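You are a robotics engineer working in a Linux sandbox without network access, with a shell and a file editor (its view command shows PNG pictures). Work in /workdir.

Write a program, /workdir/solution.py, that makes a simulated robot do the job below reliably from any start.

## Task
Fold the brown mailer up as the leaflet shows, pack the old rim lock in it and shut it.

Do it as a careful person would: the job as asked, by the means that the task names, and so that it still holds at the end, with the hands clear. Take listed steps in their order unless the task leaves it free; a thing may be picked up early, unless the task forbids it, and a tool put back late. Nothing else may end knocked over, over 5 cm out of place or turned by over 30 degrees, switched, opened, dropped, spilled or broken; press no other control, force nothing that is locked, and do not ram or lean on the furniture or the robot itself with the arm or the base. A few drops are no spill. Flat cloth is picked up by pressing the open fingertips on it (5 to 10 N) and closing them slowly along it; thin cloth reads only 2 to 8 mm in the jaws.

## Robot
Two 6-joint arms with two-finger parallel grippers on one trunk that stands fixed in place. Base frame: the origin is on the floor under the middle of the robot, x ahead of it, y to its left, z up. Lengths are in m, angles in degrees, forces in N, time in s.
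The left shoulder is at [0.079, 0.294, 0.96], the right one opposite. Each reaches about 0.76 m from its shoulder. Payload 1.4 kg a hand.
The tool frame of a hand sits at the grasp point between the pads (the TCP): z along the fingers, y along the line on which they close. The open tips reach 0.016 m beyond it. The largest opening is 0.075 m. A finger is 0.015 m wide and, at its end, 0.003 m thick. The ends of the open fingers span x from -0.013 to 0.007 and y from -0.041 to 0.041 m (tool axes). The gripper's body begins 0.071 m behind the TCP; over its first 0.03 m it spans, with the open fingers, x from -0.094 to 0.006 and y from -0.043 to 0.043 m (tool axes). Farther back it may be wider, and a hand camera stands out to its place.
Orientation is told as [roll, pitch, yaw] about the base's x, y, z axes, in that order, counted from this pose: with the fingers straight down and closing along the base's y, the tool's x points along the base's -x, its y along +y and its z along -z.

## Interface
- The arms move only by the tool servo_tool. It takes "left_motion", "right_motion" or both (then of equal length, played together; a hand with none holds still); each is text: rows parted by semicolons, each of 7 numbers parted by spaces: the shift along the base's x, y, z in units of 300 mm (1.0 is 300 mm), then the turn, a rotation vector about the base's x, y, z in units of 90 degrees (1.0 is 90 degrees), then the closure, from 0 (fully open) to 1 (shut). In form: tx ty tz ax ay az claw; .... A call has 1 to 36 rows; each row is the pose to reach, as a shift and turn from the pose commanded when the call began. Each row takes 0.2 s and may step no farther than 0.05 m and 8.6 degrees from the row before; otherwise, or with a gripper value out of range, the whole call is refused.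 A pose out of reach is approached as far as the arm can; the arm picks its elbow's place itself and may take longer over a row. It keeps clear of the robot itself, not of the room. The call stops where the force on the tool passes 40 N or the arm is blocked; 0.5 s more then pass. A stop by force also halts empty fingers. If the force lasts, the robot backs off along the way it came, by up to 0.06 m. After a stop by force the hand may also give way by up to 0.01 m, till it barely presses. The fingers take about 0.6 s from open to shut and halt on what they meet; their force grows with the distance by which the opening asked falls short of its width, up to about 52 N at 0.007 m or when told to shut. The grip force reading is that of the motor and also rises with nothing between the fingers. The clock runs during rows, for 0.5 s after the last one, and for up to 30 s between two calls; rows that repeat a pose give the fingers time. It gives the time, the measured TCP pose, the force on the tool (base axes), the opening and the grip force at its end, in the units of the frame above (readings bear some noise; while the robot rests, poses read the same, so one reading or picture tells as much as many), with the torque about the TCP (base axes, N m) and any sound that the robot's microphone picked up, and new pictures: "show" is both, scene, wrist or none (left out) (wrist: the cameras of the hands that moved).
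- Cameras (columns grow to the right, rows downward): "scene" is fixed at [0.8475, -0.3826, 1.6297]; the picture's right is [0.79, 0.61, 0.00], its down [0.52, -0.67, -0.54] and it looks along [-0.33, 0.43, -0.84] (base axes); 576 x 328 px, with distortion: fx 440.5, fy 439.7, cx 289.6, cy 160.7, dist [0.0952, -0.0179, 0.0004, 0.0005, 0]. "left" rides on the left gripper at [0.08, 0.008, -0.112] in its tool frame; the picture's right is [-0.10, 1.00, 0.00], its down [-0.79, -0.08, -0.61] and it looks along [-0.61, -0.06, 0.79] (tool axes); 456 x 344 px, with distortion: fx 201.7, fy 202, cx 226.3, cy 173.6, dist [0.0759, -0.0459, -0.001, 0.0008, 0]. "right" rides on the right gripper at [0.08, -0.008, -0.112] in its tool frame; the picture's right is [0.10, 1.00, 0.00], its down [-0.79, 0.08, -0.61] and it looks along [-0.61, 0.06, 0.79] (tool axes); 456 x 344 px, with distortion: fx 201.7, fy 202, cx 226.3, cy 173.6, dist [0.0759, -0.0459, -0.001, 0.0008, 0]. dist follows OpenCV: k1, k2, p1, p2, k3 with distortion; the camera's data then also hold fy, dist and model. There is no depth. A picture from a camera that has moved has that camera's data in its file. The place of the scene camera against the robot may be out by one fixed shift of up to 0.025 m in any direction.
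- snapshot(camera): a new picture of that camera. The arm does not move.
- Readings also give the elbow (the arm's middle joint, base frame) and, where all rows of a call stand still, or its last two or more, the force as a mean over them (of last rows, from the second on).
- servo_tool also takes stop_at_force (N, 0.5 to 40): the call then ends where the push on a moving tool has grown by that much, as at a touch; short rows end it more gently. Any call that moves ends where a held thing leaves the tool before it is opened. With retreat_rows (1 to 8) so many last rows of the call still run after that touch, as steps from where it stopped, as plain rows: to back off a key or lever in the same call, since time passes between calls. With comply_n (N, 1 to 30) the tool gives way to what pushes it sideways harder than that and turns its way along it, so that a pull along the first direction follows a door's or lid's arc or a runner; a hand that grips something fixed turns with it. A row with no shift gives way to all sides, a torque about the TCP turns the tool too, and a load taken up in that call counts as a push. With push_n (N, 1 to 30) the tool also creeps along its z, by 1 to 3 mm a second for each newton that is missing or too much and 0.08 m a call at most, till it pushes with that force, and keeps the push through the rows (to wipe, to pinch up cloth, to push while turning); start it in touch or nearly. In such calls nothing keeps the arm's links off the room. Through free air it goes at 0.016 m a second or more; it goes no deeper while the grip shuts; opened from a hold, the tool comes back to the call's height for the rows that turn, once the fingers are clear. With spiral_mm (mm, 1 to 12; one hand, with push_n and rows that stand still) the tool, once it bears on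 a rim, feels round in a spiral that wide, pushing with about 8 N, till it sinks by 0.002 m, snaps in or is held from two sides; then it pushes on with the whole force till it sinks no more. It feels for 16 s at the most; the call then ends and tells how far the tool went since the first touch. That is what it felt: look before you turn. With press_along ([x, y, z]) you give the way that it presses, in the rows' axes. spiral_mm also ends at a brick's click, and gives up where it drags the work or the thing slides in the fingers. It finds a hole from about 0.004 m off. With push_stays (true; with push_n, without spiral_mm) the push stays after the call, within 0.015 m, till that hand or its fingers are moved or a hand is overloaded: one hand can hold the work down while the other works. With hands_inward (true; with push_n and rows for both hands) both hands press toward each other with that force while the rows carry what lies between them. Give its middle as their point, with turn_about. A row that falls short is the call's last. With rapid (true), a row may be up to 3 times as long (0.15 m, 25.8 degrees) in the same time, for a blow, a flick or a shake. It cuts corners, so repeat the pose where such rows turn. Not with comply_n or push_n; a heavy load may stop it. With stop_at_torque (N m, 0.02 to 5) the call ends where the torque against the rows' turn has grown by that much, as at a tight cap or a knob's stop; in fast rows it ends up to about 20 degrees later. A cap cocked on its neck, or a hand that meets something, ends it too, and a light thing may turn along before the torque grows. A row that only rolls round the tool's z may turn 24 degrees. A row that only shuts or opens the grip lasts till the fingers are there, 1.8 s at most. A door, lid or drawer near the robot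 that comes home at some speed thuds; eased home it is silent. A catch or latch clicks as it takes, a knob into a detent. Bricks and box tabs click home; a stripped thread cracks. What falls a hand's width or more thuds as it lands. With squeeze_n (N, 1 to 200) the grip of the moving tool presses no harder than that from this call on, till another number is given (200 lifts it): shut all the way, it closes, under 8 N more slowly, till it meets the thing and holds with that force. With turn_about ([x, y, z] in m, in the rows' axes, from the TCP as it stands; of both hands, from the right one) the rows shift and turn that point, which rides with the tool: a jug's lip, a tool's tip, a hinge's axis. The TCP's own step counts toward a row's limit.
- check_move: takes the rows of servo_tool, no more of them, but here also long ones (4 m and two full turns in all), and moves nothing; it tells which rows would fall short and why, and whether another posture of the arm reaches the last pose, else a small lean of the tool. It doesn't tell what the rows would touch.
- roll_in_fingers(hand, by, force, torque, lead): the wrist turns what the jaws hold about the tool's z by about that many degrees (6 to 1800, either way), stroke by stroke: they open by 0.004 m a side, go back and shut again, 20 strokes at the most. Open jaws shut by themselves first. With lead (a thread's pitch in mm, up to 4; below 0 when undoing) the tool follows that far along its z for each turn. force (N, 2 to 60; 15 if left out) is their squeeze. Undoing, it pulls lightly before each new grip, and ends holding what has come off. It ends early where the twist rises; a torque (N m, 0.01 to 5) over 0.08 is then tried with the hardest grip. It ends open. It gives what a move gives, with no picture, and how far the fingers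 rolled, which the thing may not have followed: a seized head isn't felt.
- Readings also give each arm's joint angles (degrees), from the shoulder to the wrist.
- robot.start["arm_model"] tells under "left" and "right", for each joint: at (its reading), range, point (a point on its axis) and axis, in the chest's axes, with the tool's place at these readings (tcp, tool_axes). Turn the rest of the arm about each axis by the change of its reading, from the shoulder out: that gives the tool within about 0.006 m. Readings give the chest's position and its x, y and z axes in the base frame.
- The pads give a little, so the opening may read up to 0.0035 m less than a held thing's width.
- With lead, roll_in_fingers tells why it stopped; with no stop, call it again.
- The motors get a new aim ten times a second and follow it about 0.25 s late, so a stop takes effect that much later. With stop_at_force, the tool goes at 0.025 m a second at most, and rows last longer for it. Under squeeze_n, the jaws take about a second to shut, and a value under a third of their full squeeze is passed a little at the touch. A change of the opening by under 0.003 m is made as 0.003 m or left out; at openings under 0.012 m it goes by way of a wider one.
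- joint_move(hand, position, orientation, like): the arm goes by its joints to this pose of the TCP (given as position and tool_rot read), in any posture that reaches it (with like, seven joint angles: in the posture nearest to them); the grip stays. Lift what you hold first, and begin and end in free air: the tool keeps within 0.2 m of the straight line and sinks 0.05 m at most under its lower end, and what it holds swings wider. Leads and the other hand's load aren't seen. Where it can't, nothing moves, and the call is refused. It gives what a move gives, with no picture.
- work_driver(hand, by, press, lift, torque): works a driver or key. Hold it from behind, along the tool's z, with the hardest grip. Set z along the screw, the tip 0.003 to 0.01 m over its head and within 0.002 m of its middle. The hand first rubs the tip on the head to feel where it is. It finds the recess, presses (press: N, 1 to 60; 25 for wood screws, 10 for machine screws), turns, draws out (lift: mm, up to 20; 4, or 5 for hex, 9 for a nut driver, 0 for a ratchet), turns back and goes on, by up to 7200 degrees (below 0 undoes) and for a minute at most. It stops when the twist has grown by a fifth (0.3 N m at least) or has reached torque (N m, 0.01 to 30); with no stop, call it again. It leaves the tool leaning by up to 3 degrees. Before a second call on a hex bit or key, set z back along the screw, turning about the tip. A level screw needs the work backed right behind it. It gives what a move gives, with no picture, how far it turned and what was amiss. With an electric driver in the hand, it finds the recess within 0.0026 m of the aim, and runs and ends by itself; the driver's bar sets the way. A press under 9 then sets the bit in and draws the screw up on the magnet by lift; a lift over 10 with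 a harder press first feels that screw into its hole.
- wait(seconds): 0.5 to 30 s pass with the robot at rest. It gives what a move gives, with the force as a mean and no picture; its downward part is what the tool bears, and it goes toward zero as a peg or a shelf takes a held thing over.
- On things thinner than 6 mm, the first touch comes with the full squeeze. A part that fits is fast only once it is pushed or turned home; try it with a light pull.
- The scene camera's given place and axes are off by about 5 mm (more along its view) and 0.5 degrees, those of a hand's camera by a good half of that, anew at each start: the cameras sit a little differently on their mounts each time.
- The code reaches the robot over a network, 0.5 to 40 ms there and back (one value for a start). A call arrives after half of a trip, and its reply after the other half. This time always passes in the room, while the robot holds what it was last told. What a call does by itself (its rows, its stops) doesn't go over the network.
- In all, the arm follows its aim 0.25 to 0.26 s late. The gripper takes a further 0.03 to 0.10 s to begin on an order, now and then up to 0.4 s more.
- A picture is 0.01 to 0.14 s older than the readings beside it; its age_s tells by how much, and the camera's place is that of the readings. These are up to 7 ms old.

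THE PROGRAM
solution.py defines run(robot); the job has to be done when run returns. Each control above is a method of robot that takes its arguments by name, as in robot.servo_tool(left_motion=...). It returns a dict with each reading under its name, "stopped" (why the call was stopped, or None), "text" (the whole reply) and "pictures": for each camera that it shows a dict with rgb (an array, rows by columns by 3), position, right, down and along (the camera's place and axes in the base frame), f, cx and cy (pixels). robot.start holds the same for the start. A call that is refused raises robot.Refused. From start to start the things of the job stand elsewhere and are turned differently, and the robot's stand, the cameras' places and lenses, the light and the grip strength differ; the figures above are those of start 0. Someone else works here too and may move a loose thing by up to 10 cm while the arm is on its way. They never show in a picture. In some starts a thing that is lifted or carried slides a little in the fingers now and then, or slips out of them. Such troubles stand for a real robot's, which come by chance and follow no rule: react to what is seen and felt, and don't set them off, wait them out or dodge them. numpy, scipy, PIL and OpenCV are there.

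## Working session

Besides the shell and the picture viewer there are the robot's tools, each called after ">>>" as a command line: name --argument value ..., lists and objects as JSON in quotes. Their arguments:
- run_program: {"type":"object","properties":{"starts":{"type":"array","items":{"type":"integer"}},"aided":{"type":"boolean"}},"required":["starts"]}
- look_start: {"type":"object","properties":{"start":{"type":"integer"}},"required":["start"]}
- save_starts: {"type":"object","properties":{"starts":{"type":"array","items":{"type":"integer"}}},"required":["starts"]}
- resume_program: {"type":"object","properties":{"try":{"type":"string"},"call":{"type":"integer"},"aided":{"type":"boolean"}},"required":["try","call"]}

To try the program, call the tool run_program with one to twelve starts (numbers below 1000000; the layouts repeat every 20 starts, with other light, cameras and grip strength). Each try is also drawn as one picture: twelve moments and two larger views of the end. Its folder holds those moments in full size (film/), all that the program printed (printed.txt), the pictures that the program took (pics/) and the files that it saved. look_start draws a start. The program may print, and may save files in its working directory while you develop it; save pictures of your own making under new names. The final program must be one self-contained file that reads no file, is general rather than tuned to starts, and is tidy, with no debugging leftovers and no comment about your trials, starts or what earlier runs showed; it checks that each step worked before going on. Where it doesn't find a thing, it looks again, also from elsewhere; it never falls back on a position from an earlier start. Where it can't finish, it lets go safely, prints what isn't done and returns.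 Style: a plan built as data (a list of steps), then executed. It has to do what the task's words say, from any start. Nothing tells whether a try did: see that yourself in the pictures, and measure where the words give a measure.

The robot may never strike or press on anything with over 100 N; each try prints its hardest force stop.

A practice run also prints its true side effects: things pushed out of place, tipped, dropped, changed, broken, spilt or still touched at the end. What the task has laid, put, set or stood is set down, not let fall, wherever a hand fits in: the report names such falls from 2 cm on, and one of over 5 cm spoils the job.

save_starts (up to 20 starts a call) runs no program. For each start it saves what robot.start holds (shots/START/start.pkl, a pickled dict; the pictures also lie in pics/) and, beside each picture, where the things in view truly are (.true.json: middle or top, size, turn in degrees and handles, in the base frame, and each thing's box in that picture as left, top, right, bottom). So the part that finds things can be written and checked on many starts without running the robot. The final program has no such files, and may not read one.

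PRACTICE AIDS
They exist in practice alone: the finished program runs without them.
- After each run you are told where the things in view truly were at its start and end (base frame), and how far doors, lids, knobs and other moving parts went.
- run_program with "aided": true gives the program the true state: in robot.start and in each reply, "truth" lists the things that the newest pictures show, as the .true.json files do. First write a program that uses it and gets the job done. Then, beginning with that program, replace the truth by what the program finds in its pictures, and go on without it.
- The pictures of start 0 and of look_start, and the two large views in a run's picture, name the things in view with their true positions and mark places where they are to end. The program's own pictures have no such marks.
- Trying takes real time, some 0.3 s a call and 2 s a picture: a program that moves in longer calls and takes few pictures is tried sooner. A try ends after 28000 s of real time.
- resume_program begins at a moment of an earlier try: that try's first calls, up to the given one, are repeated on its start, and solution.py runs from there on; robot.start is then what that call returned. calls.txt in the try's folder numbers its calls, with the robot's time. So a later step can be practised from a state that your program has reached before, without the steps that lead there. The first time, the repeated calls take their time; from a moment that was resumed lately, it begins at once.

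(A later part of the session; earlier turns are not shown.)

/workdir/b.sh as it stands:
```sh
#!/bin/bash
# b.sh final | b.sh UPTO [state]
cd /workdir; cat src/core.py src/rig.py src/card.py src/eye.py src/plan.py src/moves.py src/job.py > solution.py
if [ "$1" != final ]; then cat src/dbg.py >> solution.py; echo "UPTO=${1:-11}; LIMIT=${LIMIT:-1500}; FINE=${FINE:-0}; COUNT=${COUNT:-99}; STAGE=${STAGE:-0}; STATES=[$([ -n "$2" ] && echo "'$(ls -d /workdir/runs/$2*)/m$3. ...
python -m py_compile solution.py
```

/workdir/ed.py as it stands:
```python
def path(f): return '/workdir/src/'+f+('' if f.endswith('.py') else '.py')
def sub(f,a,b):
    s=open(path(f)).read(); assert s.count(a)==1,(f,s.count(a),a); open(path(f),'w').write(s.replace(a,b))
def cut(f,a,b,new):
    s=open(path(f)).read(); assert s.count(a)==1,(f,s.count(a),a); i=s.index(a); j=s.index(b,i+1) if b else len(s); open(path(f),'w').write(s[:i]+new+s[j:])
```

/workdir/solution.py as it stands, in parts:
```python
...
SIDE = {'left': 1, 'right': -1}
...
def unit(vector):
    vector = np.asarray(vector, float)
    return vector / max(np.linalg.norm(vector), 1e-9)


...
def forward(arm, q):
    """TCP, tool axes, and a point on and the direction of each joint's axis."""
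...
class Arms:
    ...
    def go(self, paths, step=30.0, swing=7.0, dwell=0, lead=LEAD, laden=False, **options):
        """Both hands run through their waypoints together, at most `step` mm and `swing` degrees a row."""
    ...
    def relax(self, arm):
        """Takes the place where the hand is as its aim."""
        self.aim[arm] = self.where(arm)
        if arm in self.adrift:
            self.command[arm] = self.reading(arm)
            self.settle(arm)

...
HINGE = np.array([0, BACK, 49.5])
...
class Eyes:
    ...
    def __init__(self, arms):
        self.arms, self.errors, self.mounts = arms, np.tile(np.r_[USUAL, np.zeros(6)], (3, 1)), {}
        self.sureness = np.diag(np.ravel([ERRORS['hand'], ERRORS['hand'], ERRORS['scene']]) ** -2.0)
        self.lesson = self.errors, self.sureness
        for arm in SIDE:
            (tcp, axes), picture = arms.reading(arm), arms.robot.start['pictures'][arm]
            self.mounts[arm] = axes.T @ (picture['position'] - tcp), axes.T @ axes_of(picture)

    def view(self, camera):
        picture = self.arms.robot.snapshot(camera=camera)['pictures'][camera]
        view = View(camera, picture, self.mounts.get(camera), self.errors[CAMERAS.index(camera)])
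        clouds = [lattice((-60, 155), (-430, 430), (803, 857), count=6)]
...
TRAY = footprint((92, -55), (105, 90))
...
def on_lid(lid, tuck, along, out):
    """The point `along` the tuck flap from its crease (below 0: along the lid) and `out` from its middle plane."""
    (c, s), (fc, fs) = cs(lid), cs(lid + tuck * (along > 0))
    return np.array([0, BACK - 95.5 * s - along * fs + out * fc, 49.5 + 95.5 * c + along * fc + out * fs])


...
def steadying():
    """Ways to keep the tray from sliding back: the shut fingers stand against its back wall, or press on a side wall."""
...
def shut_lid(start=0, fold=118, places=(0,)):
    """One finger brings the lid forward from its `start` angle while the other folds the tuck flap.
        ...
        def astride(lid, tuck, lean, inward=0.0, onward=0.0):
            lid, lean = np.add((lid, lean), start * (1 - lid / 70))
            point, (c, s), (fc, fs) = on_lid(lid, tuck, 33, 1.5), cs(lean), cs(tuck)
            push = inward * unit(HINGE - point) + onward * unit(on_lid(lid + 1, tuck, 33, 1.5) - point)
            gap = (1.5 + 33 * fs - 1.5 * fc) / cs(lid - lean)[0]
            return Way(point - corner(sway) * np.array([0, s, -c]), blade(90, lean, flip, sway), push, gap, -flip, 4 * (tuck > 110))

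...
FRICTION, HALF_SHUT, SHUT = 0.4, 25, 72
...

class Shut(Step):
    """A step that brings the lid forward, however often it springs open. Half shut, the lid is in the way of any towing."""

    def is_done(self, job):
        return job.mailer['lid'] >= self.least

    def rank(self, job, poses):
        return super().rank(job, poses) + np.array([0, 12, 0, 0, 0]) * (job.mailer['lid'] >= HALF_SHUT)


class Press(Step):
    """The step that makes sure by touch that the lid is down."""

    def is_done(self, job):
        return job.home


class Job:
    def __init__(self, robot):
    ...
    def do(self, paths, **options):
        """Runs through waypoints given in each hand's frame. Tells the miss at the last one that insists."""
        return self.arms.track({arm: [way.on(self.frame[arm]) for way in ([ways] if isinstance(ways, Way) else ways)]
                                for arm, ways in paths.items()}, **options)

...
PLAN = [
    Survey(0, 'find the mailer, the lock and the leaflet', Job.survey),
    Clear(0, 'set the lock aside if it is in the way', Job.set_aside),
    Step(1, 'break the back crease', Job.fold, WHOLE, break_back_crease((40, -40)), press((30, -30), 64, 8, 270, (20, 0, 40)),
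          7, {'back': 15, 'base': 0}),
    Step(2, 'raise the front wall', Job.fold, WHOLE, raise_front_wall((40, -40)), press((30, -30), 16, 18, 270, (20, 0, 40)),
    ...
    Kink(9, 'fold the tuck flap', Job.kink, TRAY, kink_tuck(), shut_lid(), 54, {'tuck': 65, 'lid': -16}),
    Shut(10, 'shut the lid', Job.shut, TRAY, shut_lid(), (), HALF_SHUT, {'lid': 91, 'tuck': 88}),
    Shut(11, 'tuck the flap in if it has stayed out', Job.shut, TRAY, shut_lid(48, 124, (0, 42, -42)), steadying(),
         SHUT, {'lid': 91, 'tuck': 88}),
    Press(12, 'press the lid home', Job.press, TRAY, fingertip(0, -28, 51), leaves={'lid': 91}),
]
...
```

```bash
cd /workdir && cat > a_.py <<'EOF'
from ed import *
cut('job','class Shut(Step):','class Press(Step):','''class Shut(Step):
    """The step that brings the open lid forward."""

    def is_done(self, job):
        return job.mailer['lid'] >= HALF_SHUT


class Tuck(Step):
    """The step that shuts a lid that has sprung half open. As that is in the way of any towing, less room has to do."""

    def is_done(self, job):
        return not HALF_SHUT <= job.mailer['lid'] < SHUT

    def rank(self, job, poses):
        return super().rank(job, poses) + (0, 14, 0, 0, 0)


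''')
cut('job',"    Shut(10, ","    Press(12","""    Shut(10, 'shut the lid', Job.shut, TRAY, shut_lid(), leaves={'lid': 91, 'tuck': 88}),
    Tuck(11, 'tuck the flap in', Job.shut, TRAY, shut_lid(48, 124, (0, 42, -42)), steadying(), leaves={'lid': 91, 'tuck': 88}),
""")
EOF
python a_.py && LIMIT=2600 ./b.sh 12 098_start114 791 && cat >> solution.py <<'EOF'
PLAN[-3].work=shut_lid(0,96)
EOF
```

```text
(no output)
```

>>> resume_program --try "098_start114" --call 791 --aided true

```text
start 114: the program ran to its end; ended at 1501 s after 172 calls; force stops 0; side effects: none; picture: runs/100_start114/film.png
truly, at the start (base frame, m): brown mailer middle [0.35, 0.228, 0.741], turned -24.0 degrees; old rim lock middle [0.609, -0.003, 0.75], turned -24.0 degrees; brown mailer inside top [0.351, 0.232, 0.743], turned -24.0 degrees; brown mailer left outer wall middle [0.247, 0.274, 0.741], turned to -0.0 degrees (shut 90.0, open 0.0); brown mailer left back ear middle [0.282, 0.338, 0.741], turned to 0.0 degrees (shut 90.0, open 0.0); brown mailer left wall top middle [0.222, 0.286, 0.741], turned to -0.0 degrees (shut 90.0, open 0.0); brown mailer left inner wall middle [0.198, 0.296, 0.741], turned to 0.0 degrees (shut 90.0, open 0.0); brown mailer left front ear middle [0.223, 0.206, 0.741], turned to -0.0 degrees (shut 90.0, open 0.0); brown mailer back wall middle [0.38, 0.296, 0.741], turned to -0.0 degrees (shut 90.0, open 0.0); brown mailer front wall middle [0.32, 0.162, 0.741], turned to 0.0 degrees (shut 90.0, open 0.0); brown mailer left lid wing middle [0.324, 0.4, 0.741], turned to 0.0 degrees (shut 90.0, open 0.0); brown mailer lid middle [0.409, 0.361, 0.741], turned to -0.0 degrees (shut 90.0, open 0.0); brown mailer right outer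 wall middle [0.452, 0.182, 0.741], turned to -0.0 degrees (shut 90.0, open 0.0); brown mailer right back ear middle [0.476, 0.251, 0.741], turned to 0.0 degrees (shut 90.0, open 0.0); brown mailer right front ear middle [0.417, 0.119, 0.741], turned to -0.0 degrees (shut 90.0, open 0.0); brown mailer tuck flap middle [0.437, 0.423, 0.741], turned to -0.0 degrees (shut 90.0, open 0.0)
truly, at the end (base frame, m): brown mailer middle [0.366, 0.231, 0.741], turned -1.0 degrees; old rim lock middle [0.378, 0.228, 0.753], turned 2.0 degrees; brown mailer inside top [0.367, 0.235, 0.743], turned -1.0 degrees; brown mailer left lid wing middle [0.291, 0.235, 0.811], turned to 96.7 degrees (shut 90.0, open 0.0); brown mailer lid middle [0.367, 0.246, 0.823], turned to 46.3 degrees (shut 90.0, open 0.0); brown mailer left wall top middle [0.281, 0.233, 0.789], turned to 92.9 degrees (shut 90.0, open 0.0); brown mailer left back ear middle [0.282, 0.261, 0.764], turned to 89.4 degrees (shut 90.0, open 0.0); brown mailer tuck flap middle [0.366, 0.193, 0.846], turned to 69.9 degrees (shut 90.0, open 0.0); brown mailer left outer wall middle [0.278, 0.233, 0.766], turned to 89.4 degrees (shut 90.0, open 0.0); brown mailer left inner wall middle [0.285, 0.233, 0.766], turned to 86.2 degrees (shut 90.0, open 0.0); brown mailer back wall middle [0.367, 0.281, 0.766], turned to 90.0 degrees (shut 90.0, open 0.0); brown mailer right lid wing middle [0.444, 0.232, 0.811], turned to 86.6 degrees (shut 90.0, open 0.0); brown mailer front wall middle [0.366, 0.182, 0.765], turned to 90.6 degrees (shut 90.0, open 0.0); brown mailer right wall top middle [0.452, 0.23, 0.79], turned to 85.3 degrees (shut 90.0, open 0.0); brown mailer right outer wall middle [0.455, 0.23, 0.766], turned to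 89.4 degrees (shut 90.0, open 0.0); mailer leaflet middle [0.554, 0.511, 0.873], turned -60.0 degrees
truly, parts that move: brown mailer left outer wall turns from 90 (shut) to 0 (open) degrees: -0 at the start, -0 to 89.4 on the way, 89.4 at the end; brown mailer left back ear turns from 90 (shut) to 0 (open) degrees: 0 at the start, 0 to 89.4 on the way, 89.4 at the end; brown mailer left wall top turns from 90 (shut) to 0 (open) degrees: -0 at the start, -0 to 93 on the way, 92.9 at the end; brown mailer left inner wall turns from 90 (shut) to 0 (open) degrees: 0 at the start, 0 to 86.2 on the way, 86.2 at the end; brown mailer left front ear turns from 90 (shut) to 0 (open) degrees: -0 at the start, -0 to -0 on the way, -0 at the end; brown mailer back wall turns from 90 (shut) to 0 (open) degrees: -0 at the start, -0 to 91.6 on the way, 90 at the end; brown mailer front wall turns from 90 (shut) to 0 (open) degrees: 0 at the start, 0 to 90.8 on the way, 90.6 at the end; brown mailer left lid wing turns from 90 (shut) to 0 (open) degrees: 0 at the start, 0 to 96.7 on the way, 96.7 at the end
tuck the flap in: the lid did not follow
tuck the flap in: the lid did not follow
tuck the flap in: a pose was out of reach
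tuck the flap in: a pose was out of reach
tuck the flap in: the lid did not follow
```

```bash
cd /workdir; cut -c1-170 runs/100_start114/trace.txt | awk 'NR>24' | sed 's/ t1[0-9]* / /' | head -70
```

```text
  814 box(360 166 -16) |l(-89 23 243) e(-1 -1 1) w75 
   look 817 err(1 1 0) cov0.93 
MARK 817 stage 11
 > tuck the flap in: right m33 opt 11/22
  818 box(360 166 -16) |l(35 66 90) e(-1 -1 -1) w0 
   look 821 err(1 1 0) cov0.93 
  822 box(360 166 -16) |l(33 67 5) e(-2 0 -1) w0 
  823 box(360 166 -16) |l(34 58 1) e(-2 4 0) w0 
  824 box(360 166 -16) |r(41 -11 202) e(-2 -2 -4) w39 
   look 827 err(1 0 0) cov0.96 
  828 box(360 166 -16) |r(43 -11 152) e(0 0 -4) w39 
  829 box(360 166 -16) |r(42 -11 154) e(-1 0 -2) w39 
  830 box(360 166 -16) |r(42 -44 117) e(-1 -8 -10) w39 
  831 box(360 166 -16) |r(42 -60 99) e(-1 -5 -6) w39 li=53 tu=60
  832 box(360 166 -16) |r(40 -54 90) e(-3 -2 -6) w39 li=55 tu=72
  833 box(360 166 -16) |r(40 -47 84) e(-4 0 -5) w39 li=62 tu=79
  834 box(360 167 -15) |r(40 -46 78) e(-3 -4 -7) w39 li=67 tu=84
  835 box(360 167 -15) |r(39 -45 70) e(-4 -12 -9) w34 li=71 tu=89
  836 box(360 168 -15) |r(40 -45 71) e(-4 -11 -9) w34 
  837 box(361 168 -15) |r(39 -46 71) e(-3 -11 -8) w34 
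  838 box(361 167 -15) |r(40 -44 72) e(-2 -11 -7) w34 
    839 lock at (373 156 755) -9.0
  839 box(363 165 -11) |r(40 -43 75) e(2 -8 -5) w34 tilt=2
TROUBLE 839 the lid did not follow
  840 box(365 164 -9) |l(36 53 4) e(1 -1 3) w0 
  841 box(365 164 -9) |l(36 53 4) e(1 -1 3) w0 
    842 lock at (375 177 753) 5.0
  842 box(363 183 3) |l(37 51 80) e(1 3 0) w0 li=61 tu=85 tilt=0
    843 lock at (372 187 753) 11.0
  843 box(361 190 7) |r(38 -53 89) e(2 1 1) w34 li=56 tu=78
  844 box(361 190 7) |r(34 -62 83) e(-3 -9 -5) w59 
  845 box(361 190 7) |r(13 -55 165) e(-1 0 -3) w59 li=46 tu=68
  846 box(361 190 7) |l(-15 92 155) e(0 0 0) w75 
  847 box(361 190 7) |r(-150 -100 295) e(1 0 1) w75 
MARK 847 stage 11
   look 850 err(0 0 0) cov0.97 
 > tuck the flap in: right m39 opt 11/11
  851 box(361 190 7) |l(0 66 90) e(0 -1 -1) w0 
   look 854 err(1 0 0) cov0.96 rw 78/87
  855 box(361 190 7) |l(-4 65 5) e(-4 -1 -1) w0 
  856 box(361 189 8) |l(1 56 -1) e(-1 3 -2) w0 
  857 box(361 189 8) |r(42 -13 205) e(0 -3 0) w39 
   look 860 err(2 0 -1) cov0.99 rw 76/87
  861 box(361 189 8) |r(44 -13 151) e(0 -1 -5) w39 
  862 box(361 189 8) |r(43 -13 153) e(-1 -1 -3) w39 
  863 box(361 189 8) |r(44 -13 155) e(0 -1 -1) w39 
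  864 box(361 189 8) |r(40 -45 116) e(-3 -8 -12) w39 
  865 box(361 189 8) |r(39 -61 98) e(-4 -4 -7) w39 li=54
  866 box(361 189 8) |r(37 -54 90) e(-6 0 -6) w39 tu=74
  867 box(361 189 8) |r(37 -45 85) e(-6 3 -5) w39 li=63 tu=79
  868 box(361 189 8) |r(37 -45 76) e(-6 -3 -8) w39 li=68 tu=86
  869 box(361 189 8) |r(37 -44 68) e(-6 -12 -11) w34 li=72 tu=88
  870 box(362 190 9) |r(37 -44 70) e(-4 -10 -10) w34 
    871 lock at (378 188 753) 18.0
  871 box(366 190 14) |r(37 -42 76) e(3 -5 -3) w34 ba=89 li=69 tu=91
  872 box(367 190 14) |r(37 -41 77) e(4 -4 -3) w34 
  873 box(367 190 14) |r(37 -41 77) e(4 -4 -3) w34 
  874 box(367 190 14) |r(33 -48 64) e(0 -10 -10) w34 li=73 tu=87
  875 box(367 190 14) |r(33 -48 64) e(0 -9 -10) w34 
  876 box(367 190 14) |r(33 -47 65) e(0 -9 -9) w34 
  877 box(367 190 14) |r(33 -46 67) e(0 -8 -7) w34 tu=89
  878 box(367 190 14) |r(33 -45 69) e(0 -7 -5) w34 li=70
TROUBLE 878 the lid did not follow
  879 box(367 190 15) |l(-1 54 3) e(-2 -2 3) w0 
  880 box(367 190 15) |l(-1 54 3) e(-2 -1 3) w0 
    881 lock at (370 207 753) 13.0
  881 box(359 210 9) |l(8 56 82) e(-1 3 0) w0 tu=85
  882 box(359 210 9) |r(34 -51 72) e(2 -3 1) w34 li=68
  883 box(359 210 9) |r(34 -61 66) e(2 -12 -5) w59 li=57 tu=68
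  884 box(359 210 9) |r(13 -59 149) e(-1 0 -3) w59 li=46
```

```bash
cd /workdir && cat > a_.py <<'EOF'
from ed import *
sub('moves',"""            push = inward * unit(HINGE - point) + onward * unit(on_lid(lid + 1, tuck, 33, 1.5) - point)
""","""            push = inward * unit(HINGE - point) + onward * (1 - start / 50) * unit(on_lid(lid + 1, tuck, 33, 1.5) - point)
""")
sub('moves',"4 * (tuck > 110))","4 * (tuck > 110 - start))")
sub('job',"shut_lid(48, 124,","shut_lid(44, 124,")
sub('job',"""        for arm in SIDE:
            self.arms.relax(arm)
            way, width""","""        for arm in SIDE:
            self.arms.relax(arm)
        with contextlib.suppress(Trouble):
            self.arms.go({arm: self.arms.aim[arm] for arm in SIDE})
        for arm in SIDE:
            self.arms.relax(arm)
            way, width""")
EOF
python a_.py && COUNT=3 LIMIT=2600 ./b.sh 12 098_start114 791 && cat >> solution.py <<'EOF'
PLAN[-3].work=shut_lid(0,96)
EOF
```

```text
(no output)
```

>>> resume_program --try "098_start114" --call 791 --aided true

```text
start 114: the program ran to its end; ended at 1398 s after 100 calls; force stops 2, the hardest at 40 N; side effects: none; picture: runs/101_start114/film.png
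truly, at the start (base frame, m): brown mailer middle [0.35, 0.228, 0.741], turned -24.0 degrees; old rim lock middle [0.609, -0.003, 0.75], turned -24.0 degrees; brown mailer inside top [0.351, 0.232, 0.743], turned -24.0 degrees; brown mailer left outer wall middle [0.247, 0.274, 0.741], turned to -0.0 degrees (shut 90.0, open 0.0); brown mailer left back ear middle [0.282, 0.338, 0.741], turned to 0.0 degrees (shut 90.0, open 0.0); brown mailer left wall top middle [0.222, 0.286, 0.741], turned to -0.0 degrees (shut 90.0, open 0.0); brown mailer left inner wall middle [0.198, 0.296, 0.741], turned to 0.0 degrees (shut 90.0, open 0.0); brown mailer left front ear middle [0.223, 0.206, 0.741], turned to -0.0 degrees (shut 90.0, open 0.0); brown mailer back wall middle [0.38, 0.296, 0.741], turned to -0.0 degrees (shut 90.0, open 0.0); brown mailer front wall middle [0.32, 0.162, 0.741], turned to 0.0 degrees (shut 90.0, open 0.0); brown mailer left lid wing middle [0.324, 0.4, 0.741], turned to 0.0 degrees (shut 90.0, open 0.0); brown mailer lid middle [0.409, 0.361, 0.741], turned to -0.0 degrees (shut 90.0, open 0.0); brown mailer right outer wall middle [0.452, 0.182, 0.741], turned to -0.0 degrees (shut 90.0, open 0.0); brown mailer right back ear middle [0.476, 0.251, 0.741], turned to 0.0 degrees (shut 90.0, open 0.0); brown mailer right front ear middle [0.417, 0.119, 0.741], turned to -0.0 degrees (shut 90.0, open 0.0); brown mailer tuck flap middle [0.437, 0.423, 0.741], turned to -0.0 degrees (shut 90.0, open 0.0)
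truly, at the end (base frame, m): brown mailer inside top [0.361, 0.171, 0.743], turned -16.0 degrees; brown mailer left wall top middle [0.278, 0.19, 0.789], turned to 92.9 degrees (shut 90.0, open 0.0); brown mailer lid middle [0.36, 0.168, 0.787], turned to 91.5 degrees (shut 90.0, open 0.0); brown mailer back wall middle [0.373, 0.215, 0.766], turned to 91.3 degrees (shut 90.0, open 0.0); brown mailer left lid wing middle [0.288, 0.188, 0.77], turned to 96.7 degrees (shut 90.0, open 0.0); brown mailer left inner wall middle [0.282, 0.189, 0.766], turned to 86.2 degrees (shut 90.0, open 0.0); brown mailer left outer wall middle [0.275, 0.191, 0.766], turned to 89.4 degrees (shut 90.0, open 0.0); brown mailer right wall top middle [0.442, 0.145, 0.79], turned to 85.4 degrees (shut 90.0, open 0.0); brown mailer front wall middle [0.347, 0.12, 0.765], turned to 89.2 degrees (shut 90.0, open 0.0); brown mailer right lid wing middle [0.435, 0.147, 0.77], turned to 88.7 degrees (shut 90.0, open 0.0); brown mailer right inner wall middle [0.439, 0.146, 0.767], turned to 93.7 degrees (shut 90.0, open 0.0); brown mailer right outer wall middle [0.446, 0.144, 0.766], turned to 89.4 degrees (shut 90.0, open 0.0); mailer leaflet middle [0.554, 0.511, 0.873], turned -60.0 degrees
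truly, parts that move: brown mailer left outer wall turns from 90 (shut) to 0 (open) degrees: -0 at the start, -0 to 89.4 on the way, 89.4 at the end; brown mailer left back ear turns from 90 (shut) to 0 (open) degrees: 0 at the start, 0 to 89.4 on the way, 89.4 at the end; brown mailer left wall top turns from 90 (shut) to 0 (open) degrees: -0 at the start, -0 to 93 on the way, 92.9 at the end; brown mailer left inner wall turns from 90 (shut) to 0 (open) degrees: 0 at the start, 0 to 86.2 on the way, 86.2 at the end; brown mailer left front ear turns from 90 (shut) to 0 (open) degrees: -0 at the start, -0 to -0 on the way, -0 at the end; brown mailer back wall turns from 90 (shut) to 0 (open) degrees: -0 at the start, -0 to 91.6 on the way, 91.3 at the end; brown mailer front wall turns from 90 (shut) to 0 (open) degrees: 0 at the start, 0 to 90.5 on the way, 89.2 at the end; brown mailer left lid wing turns from 90 (shut) to 0 (open) degrees: 0 at the start, 0 to 96.7 on the way, 96.7 at the end
tuck the flap in: stopped in row 4 (right hand): the force on the tool passed its limit at 40 N (the readings are from after the stop); the commanded pose is now the measured one
```

```bash
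cd /workdir; cut -c1-170 runs/101_start114/trace.txt | awk 'NR>26' | sed 's/ t1[0-9]* / /' | head -50; tail -1 runs/101_start114/out.txt
```

```text
MARK 817 stage 11
 > tuck the flap in: left m25 opt 1/69
  818 box(360 166 -16) |r(87 -16 140) e(0 -1 -1) w0 
   look 821 err(4 12 1) cov0.99 
  822 box(360 166 -16) |r(94 2 72) e(4 4 9) w0 rw=92
  823 box(360 166 -16) |r(89 -3 53) e(-1 0 2) w0 
  824 box(360 166 -16) |l(1 9 204) e(-3 0 -4) w39 
   look 827 err(6 5 1) cov0.95 
  828 box(360 166 -16) |l(5 2 157) e(-1 0 -1) w39 
  829 box(360 166 -16) |l(5 -26 130) e(-1 0 -2) w39 
  830 box(360 166 -16) |l(5 -47 109) e(-1 0 -1) w39 tu=59
  831 box(360 166 -16) |l(5 -42 100) e(-2 2 -1) w39 tu=79
  832 box(360 166 -16) |l(4 -36 92) e(-2 3 -2) w39 li=50 tu=95
  833 box(360 166 -16) |l(5 -37 92) e(-2 3 -2) w39 
  834 box(360 166 -16) |l(5 -37 91) e(-2 2 -2) w39 
  835 box(360 166 -16) |l(5 -37 91) e(-1 2 -3) w39 
  836 box(360 166 -16) |l(5 -37 91) e(-1 2 -2) w39 
  837 box(360 166 -16) |l(4 -33 88) e(-2 0 0) w39 tu=105
  838 box(360 167 -16) |l(5 -30 82) e(-1 -5 0) w34 ba=89 li=56 tu=115
  839 box(360 167 -16) |l(5 -29 82) e(-2 -4 -1) w34 
  840 box(360 167 -16) |l(5 -27 81) e(-2 -1 -1) w34 tu=122
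  841 box(360 167 -16) |l(5 -31 76) e(-1 -4 0) w34 li=58 tu=117
  842 box(360 167 -16) |l(6 -31 76) e(-1 -3 0) w34 
  843 box(360 167 -16) |l(6 -31 76) e(-1 -3 0) w34 
  844 box(360 167 -16) |l(6 -30 75) e(-1 -2 -1) w34 
  845 box(360 167 -16) |l(6 -33 69) e(-1 -4 0) w34 li=61
  846 box(360 167 -16) |l(6 -33 70) e(0 -4 0) w34 
  847 box(360 167 -16) |l(6 -33 70) e(0 -4 0) w34 
  848 box(360 167 -16) |l(6 -33 69) e(0 -3 0) w34 
  849 box(360 167 -16) |l(6 -32 69) e(0 -2 -1) w34 
  850 box(360 167 -16) |l(6 -35 63) e(-1 -4 0) w34 li=64 rw=95
  851 box(360 167 -16) |l(6 -35 63) e(0 -4 0) w34 
  852 box(360 167 -16) |l(6 -34 63) e(0 -3 0) w34 
  853 box(360 167 -16) |l(6 -34 63) e(0 -3 0) w34 
  854 box(360 167 -16) |l(6 -34 63) e(0 -3 0) w34 
  855 box(360 167 -16) |l(6 -36 58) e(0 -5 0) w34 li=68
  856 box(360 167 -16) |l(6 -36 58) e(0 -4 0) w34 
  857 box(360 167 -16) |l(6 -36 57) e(0 -4 0) w34 
  858 box(360 167 -16) |l(6 -36 58) e(0 -4 0) w34 
  859 box(360 167 -16) |l(6 -35 57) e(-1 -3 -1) w34 
  860 box(360 167 -16) |l(6 -37 52) e(0 -5 0) w34 li=71 rw=98
  861 box(360 167 -16) |l(6 -36 52) e(0 -4 0) w34 
  862 box(360 167 -16) |l(6 -36 52) e(0 -4 0) w34 
  863 box(360 167 -16) |l(6 -36 52) e(0 -4 0) w34 
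  864 box(360 167 -16) |l(6 -36 52) e(0 -4 0) w34 
  865 box(360 167 -16) |l(5 -6 72) e(-1 4 0) w49 tu=101
  866 box(360 167 -16) |l(4 -7 62) e(-2 6 2) w55 li=80 tu=98 rw=94
  867 box(360 167 -16) |l(3 -10 49) e(-3 4 -2) w55 ba=91 li=92 tu=88 rw=89
  868 box(360 167 -16) |l(6 -15 77) e(0 -1 1) w55 
  869 box(360 167 -16) |l(5 -14 132) e(-1 0 1) w55 
END t1398 real243 [] lw97
```

```bash
cd /workdir && cut -c1-200 runs/101_start114/trace.txt | awk 'NR>75' | sed 's/ t1[0-9]* / /' | head -30; grep -n "^87[0-6]" runs/101_start114/calls.txt | cut -c1-200
```

```text
  869 box(360 167 -16) |l(5 -14 132) e(-1 0 1) w55 
  870 box(360 167 -16) |l(-98 1 239) e(0 0 2) w75 
  871 box(360 167 -16) |r(87 -3 58) e(-2 1 7) w0 
  872 box(360 167 -16) |r(81 -14 72) e(-9 -11 -69) w0 
    872 stopped in row 4 (right hand): the force on the tool passed its limit at 40 N (the reading
TROUBLE 872 stopped in row 4 (right hand): the force on the tool passed its limit at 40 N (the readings are from after the stop); the commanded pose is now the measured one
  875 box(360 167 -16) |l(-99 0 240) e(-1 0 1) w75 |r(77 -17 69) e(-1 1 3) w0 
  876 box(360 167 -16) |r(76 -18 69) e(-1 -1 -1) w0 
  877 box(360 167 -16) |r(77 -18 71) e(-1 0 2) w0 
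  878 box(360 168 -16) |r(85 -31 59) e(-9 -1 -92) w0 
    878 stopped in row 3 (right hand): the force on the tool passed its limit at 40 N (the reading
  879 box(360 168 -16) |l(-97 -1 237) e(0 0 -1) w75 
  881 box(360 168 -16) |r(-74 -185 275) e(4 4 25) w75 
MARK 882 stage 12
 > press the lid home: left m25 opt 8/None
  883 box(360 168 -16) |l(7 -25 139) e(0 0 -2) w0 
   look 886 err(1 -1 0) cov1.00 
  887 box(360 168 -16) |l(1 -29 62) e(-1 0 -1) w0 
  888 box(360 168 -16) |l(-2 -29 47) e(-3 0 -4) w0 
  889 box(360 168 -16) |l(-1 -29 48) e(1 0 1) w0 
  890 box(360 168 -16) |l(0 -28 141) e(-2 1 0) w0 
  891 box(360 168 -16) |l(-54 83 238) e(-1 0 0) w74 
END real243 [] lw97
870:870 1364.5 s servo_tool
871:871 1365.7 s servo_tool
872:872 1366.9 s servo_tool
873:873 1367.6 s joint_move
874:874 1368.4 s joint_move
875:875 1369.1 s servo_tool
876:876 1369.8 s servo_tool
```

```bash
cd /workdir && ls runs/101_start114/ runs/101_start114/film | head -50; sed -n 1,5p runs/101_start114/calls.txt
```

```text
runs/101_start114/:
calls.txt
film
film.png
log.pkl
looks
m791.pkl
m817.pkl
m882.pkl
out.txt
pics
printed.txt
solution.py
trace.txt

runs/101_start114/film:
00_1270s.png
01_1270s.png
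02_1270s.png
03_1277s.png
04_1302s.png
05_1302s.png
06_1312s.png
07_1312s.png
08_1320s.png
09_1388s.png
10_1388s.png
11_1398s.png
1 0.1 s snapshot
2 0.1 s snapshot
3 0.1 s snapshot
4 14.9 s servo_tool
5 18.7 s servo_tool
```

View /workdir/runs/101_start114/film.png

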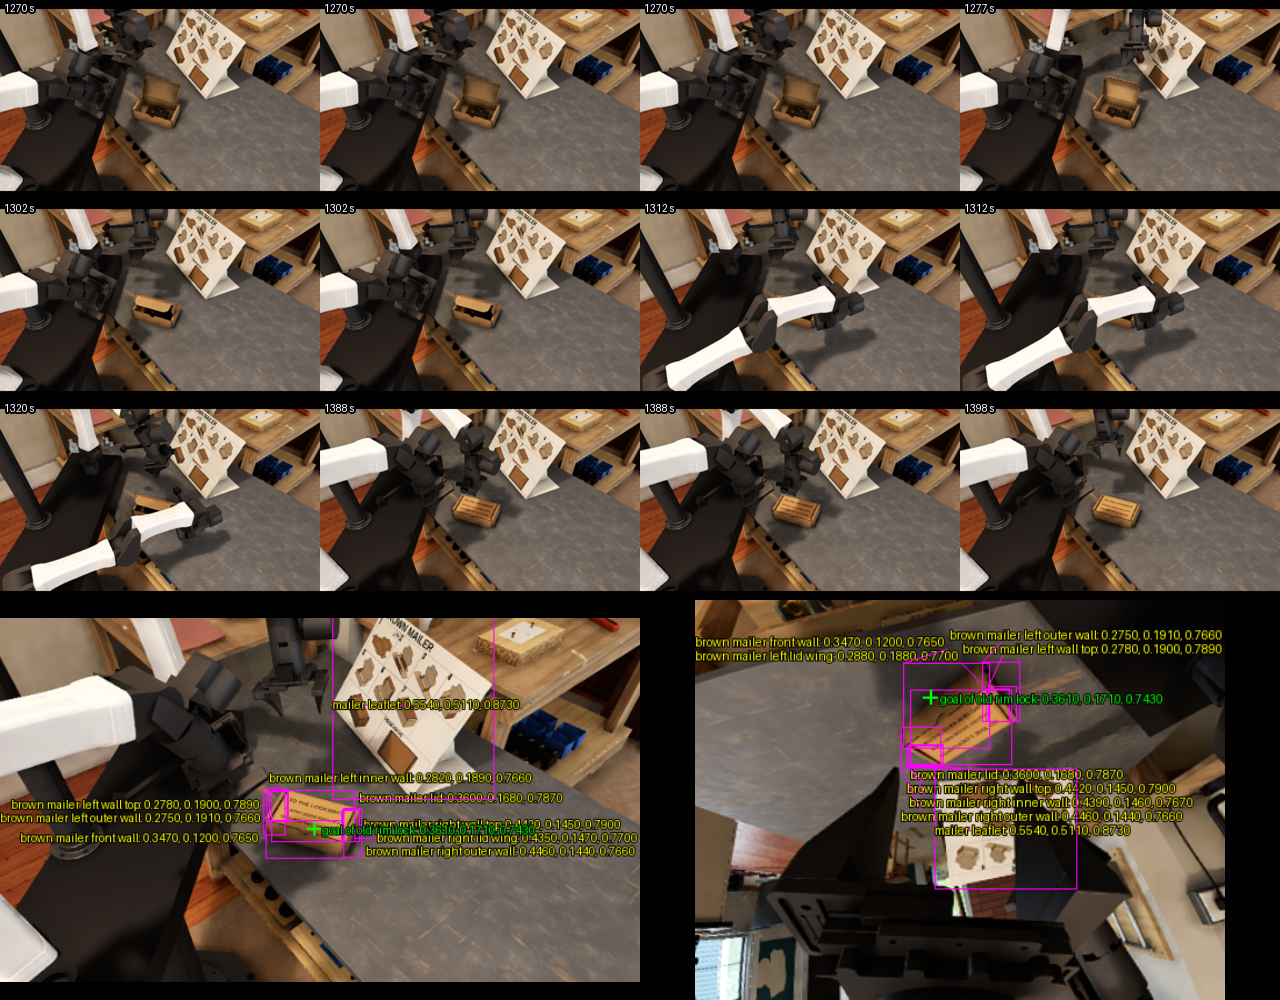

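```bash
cd /workdir && FINE=0 LIMIT=2600 ./b.sh 12 && cp -r src /tmp/src_102
```

```text
(no output)
```

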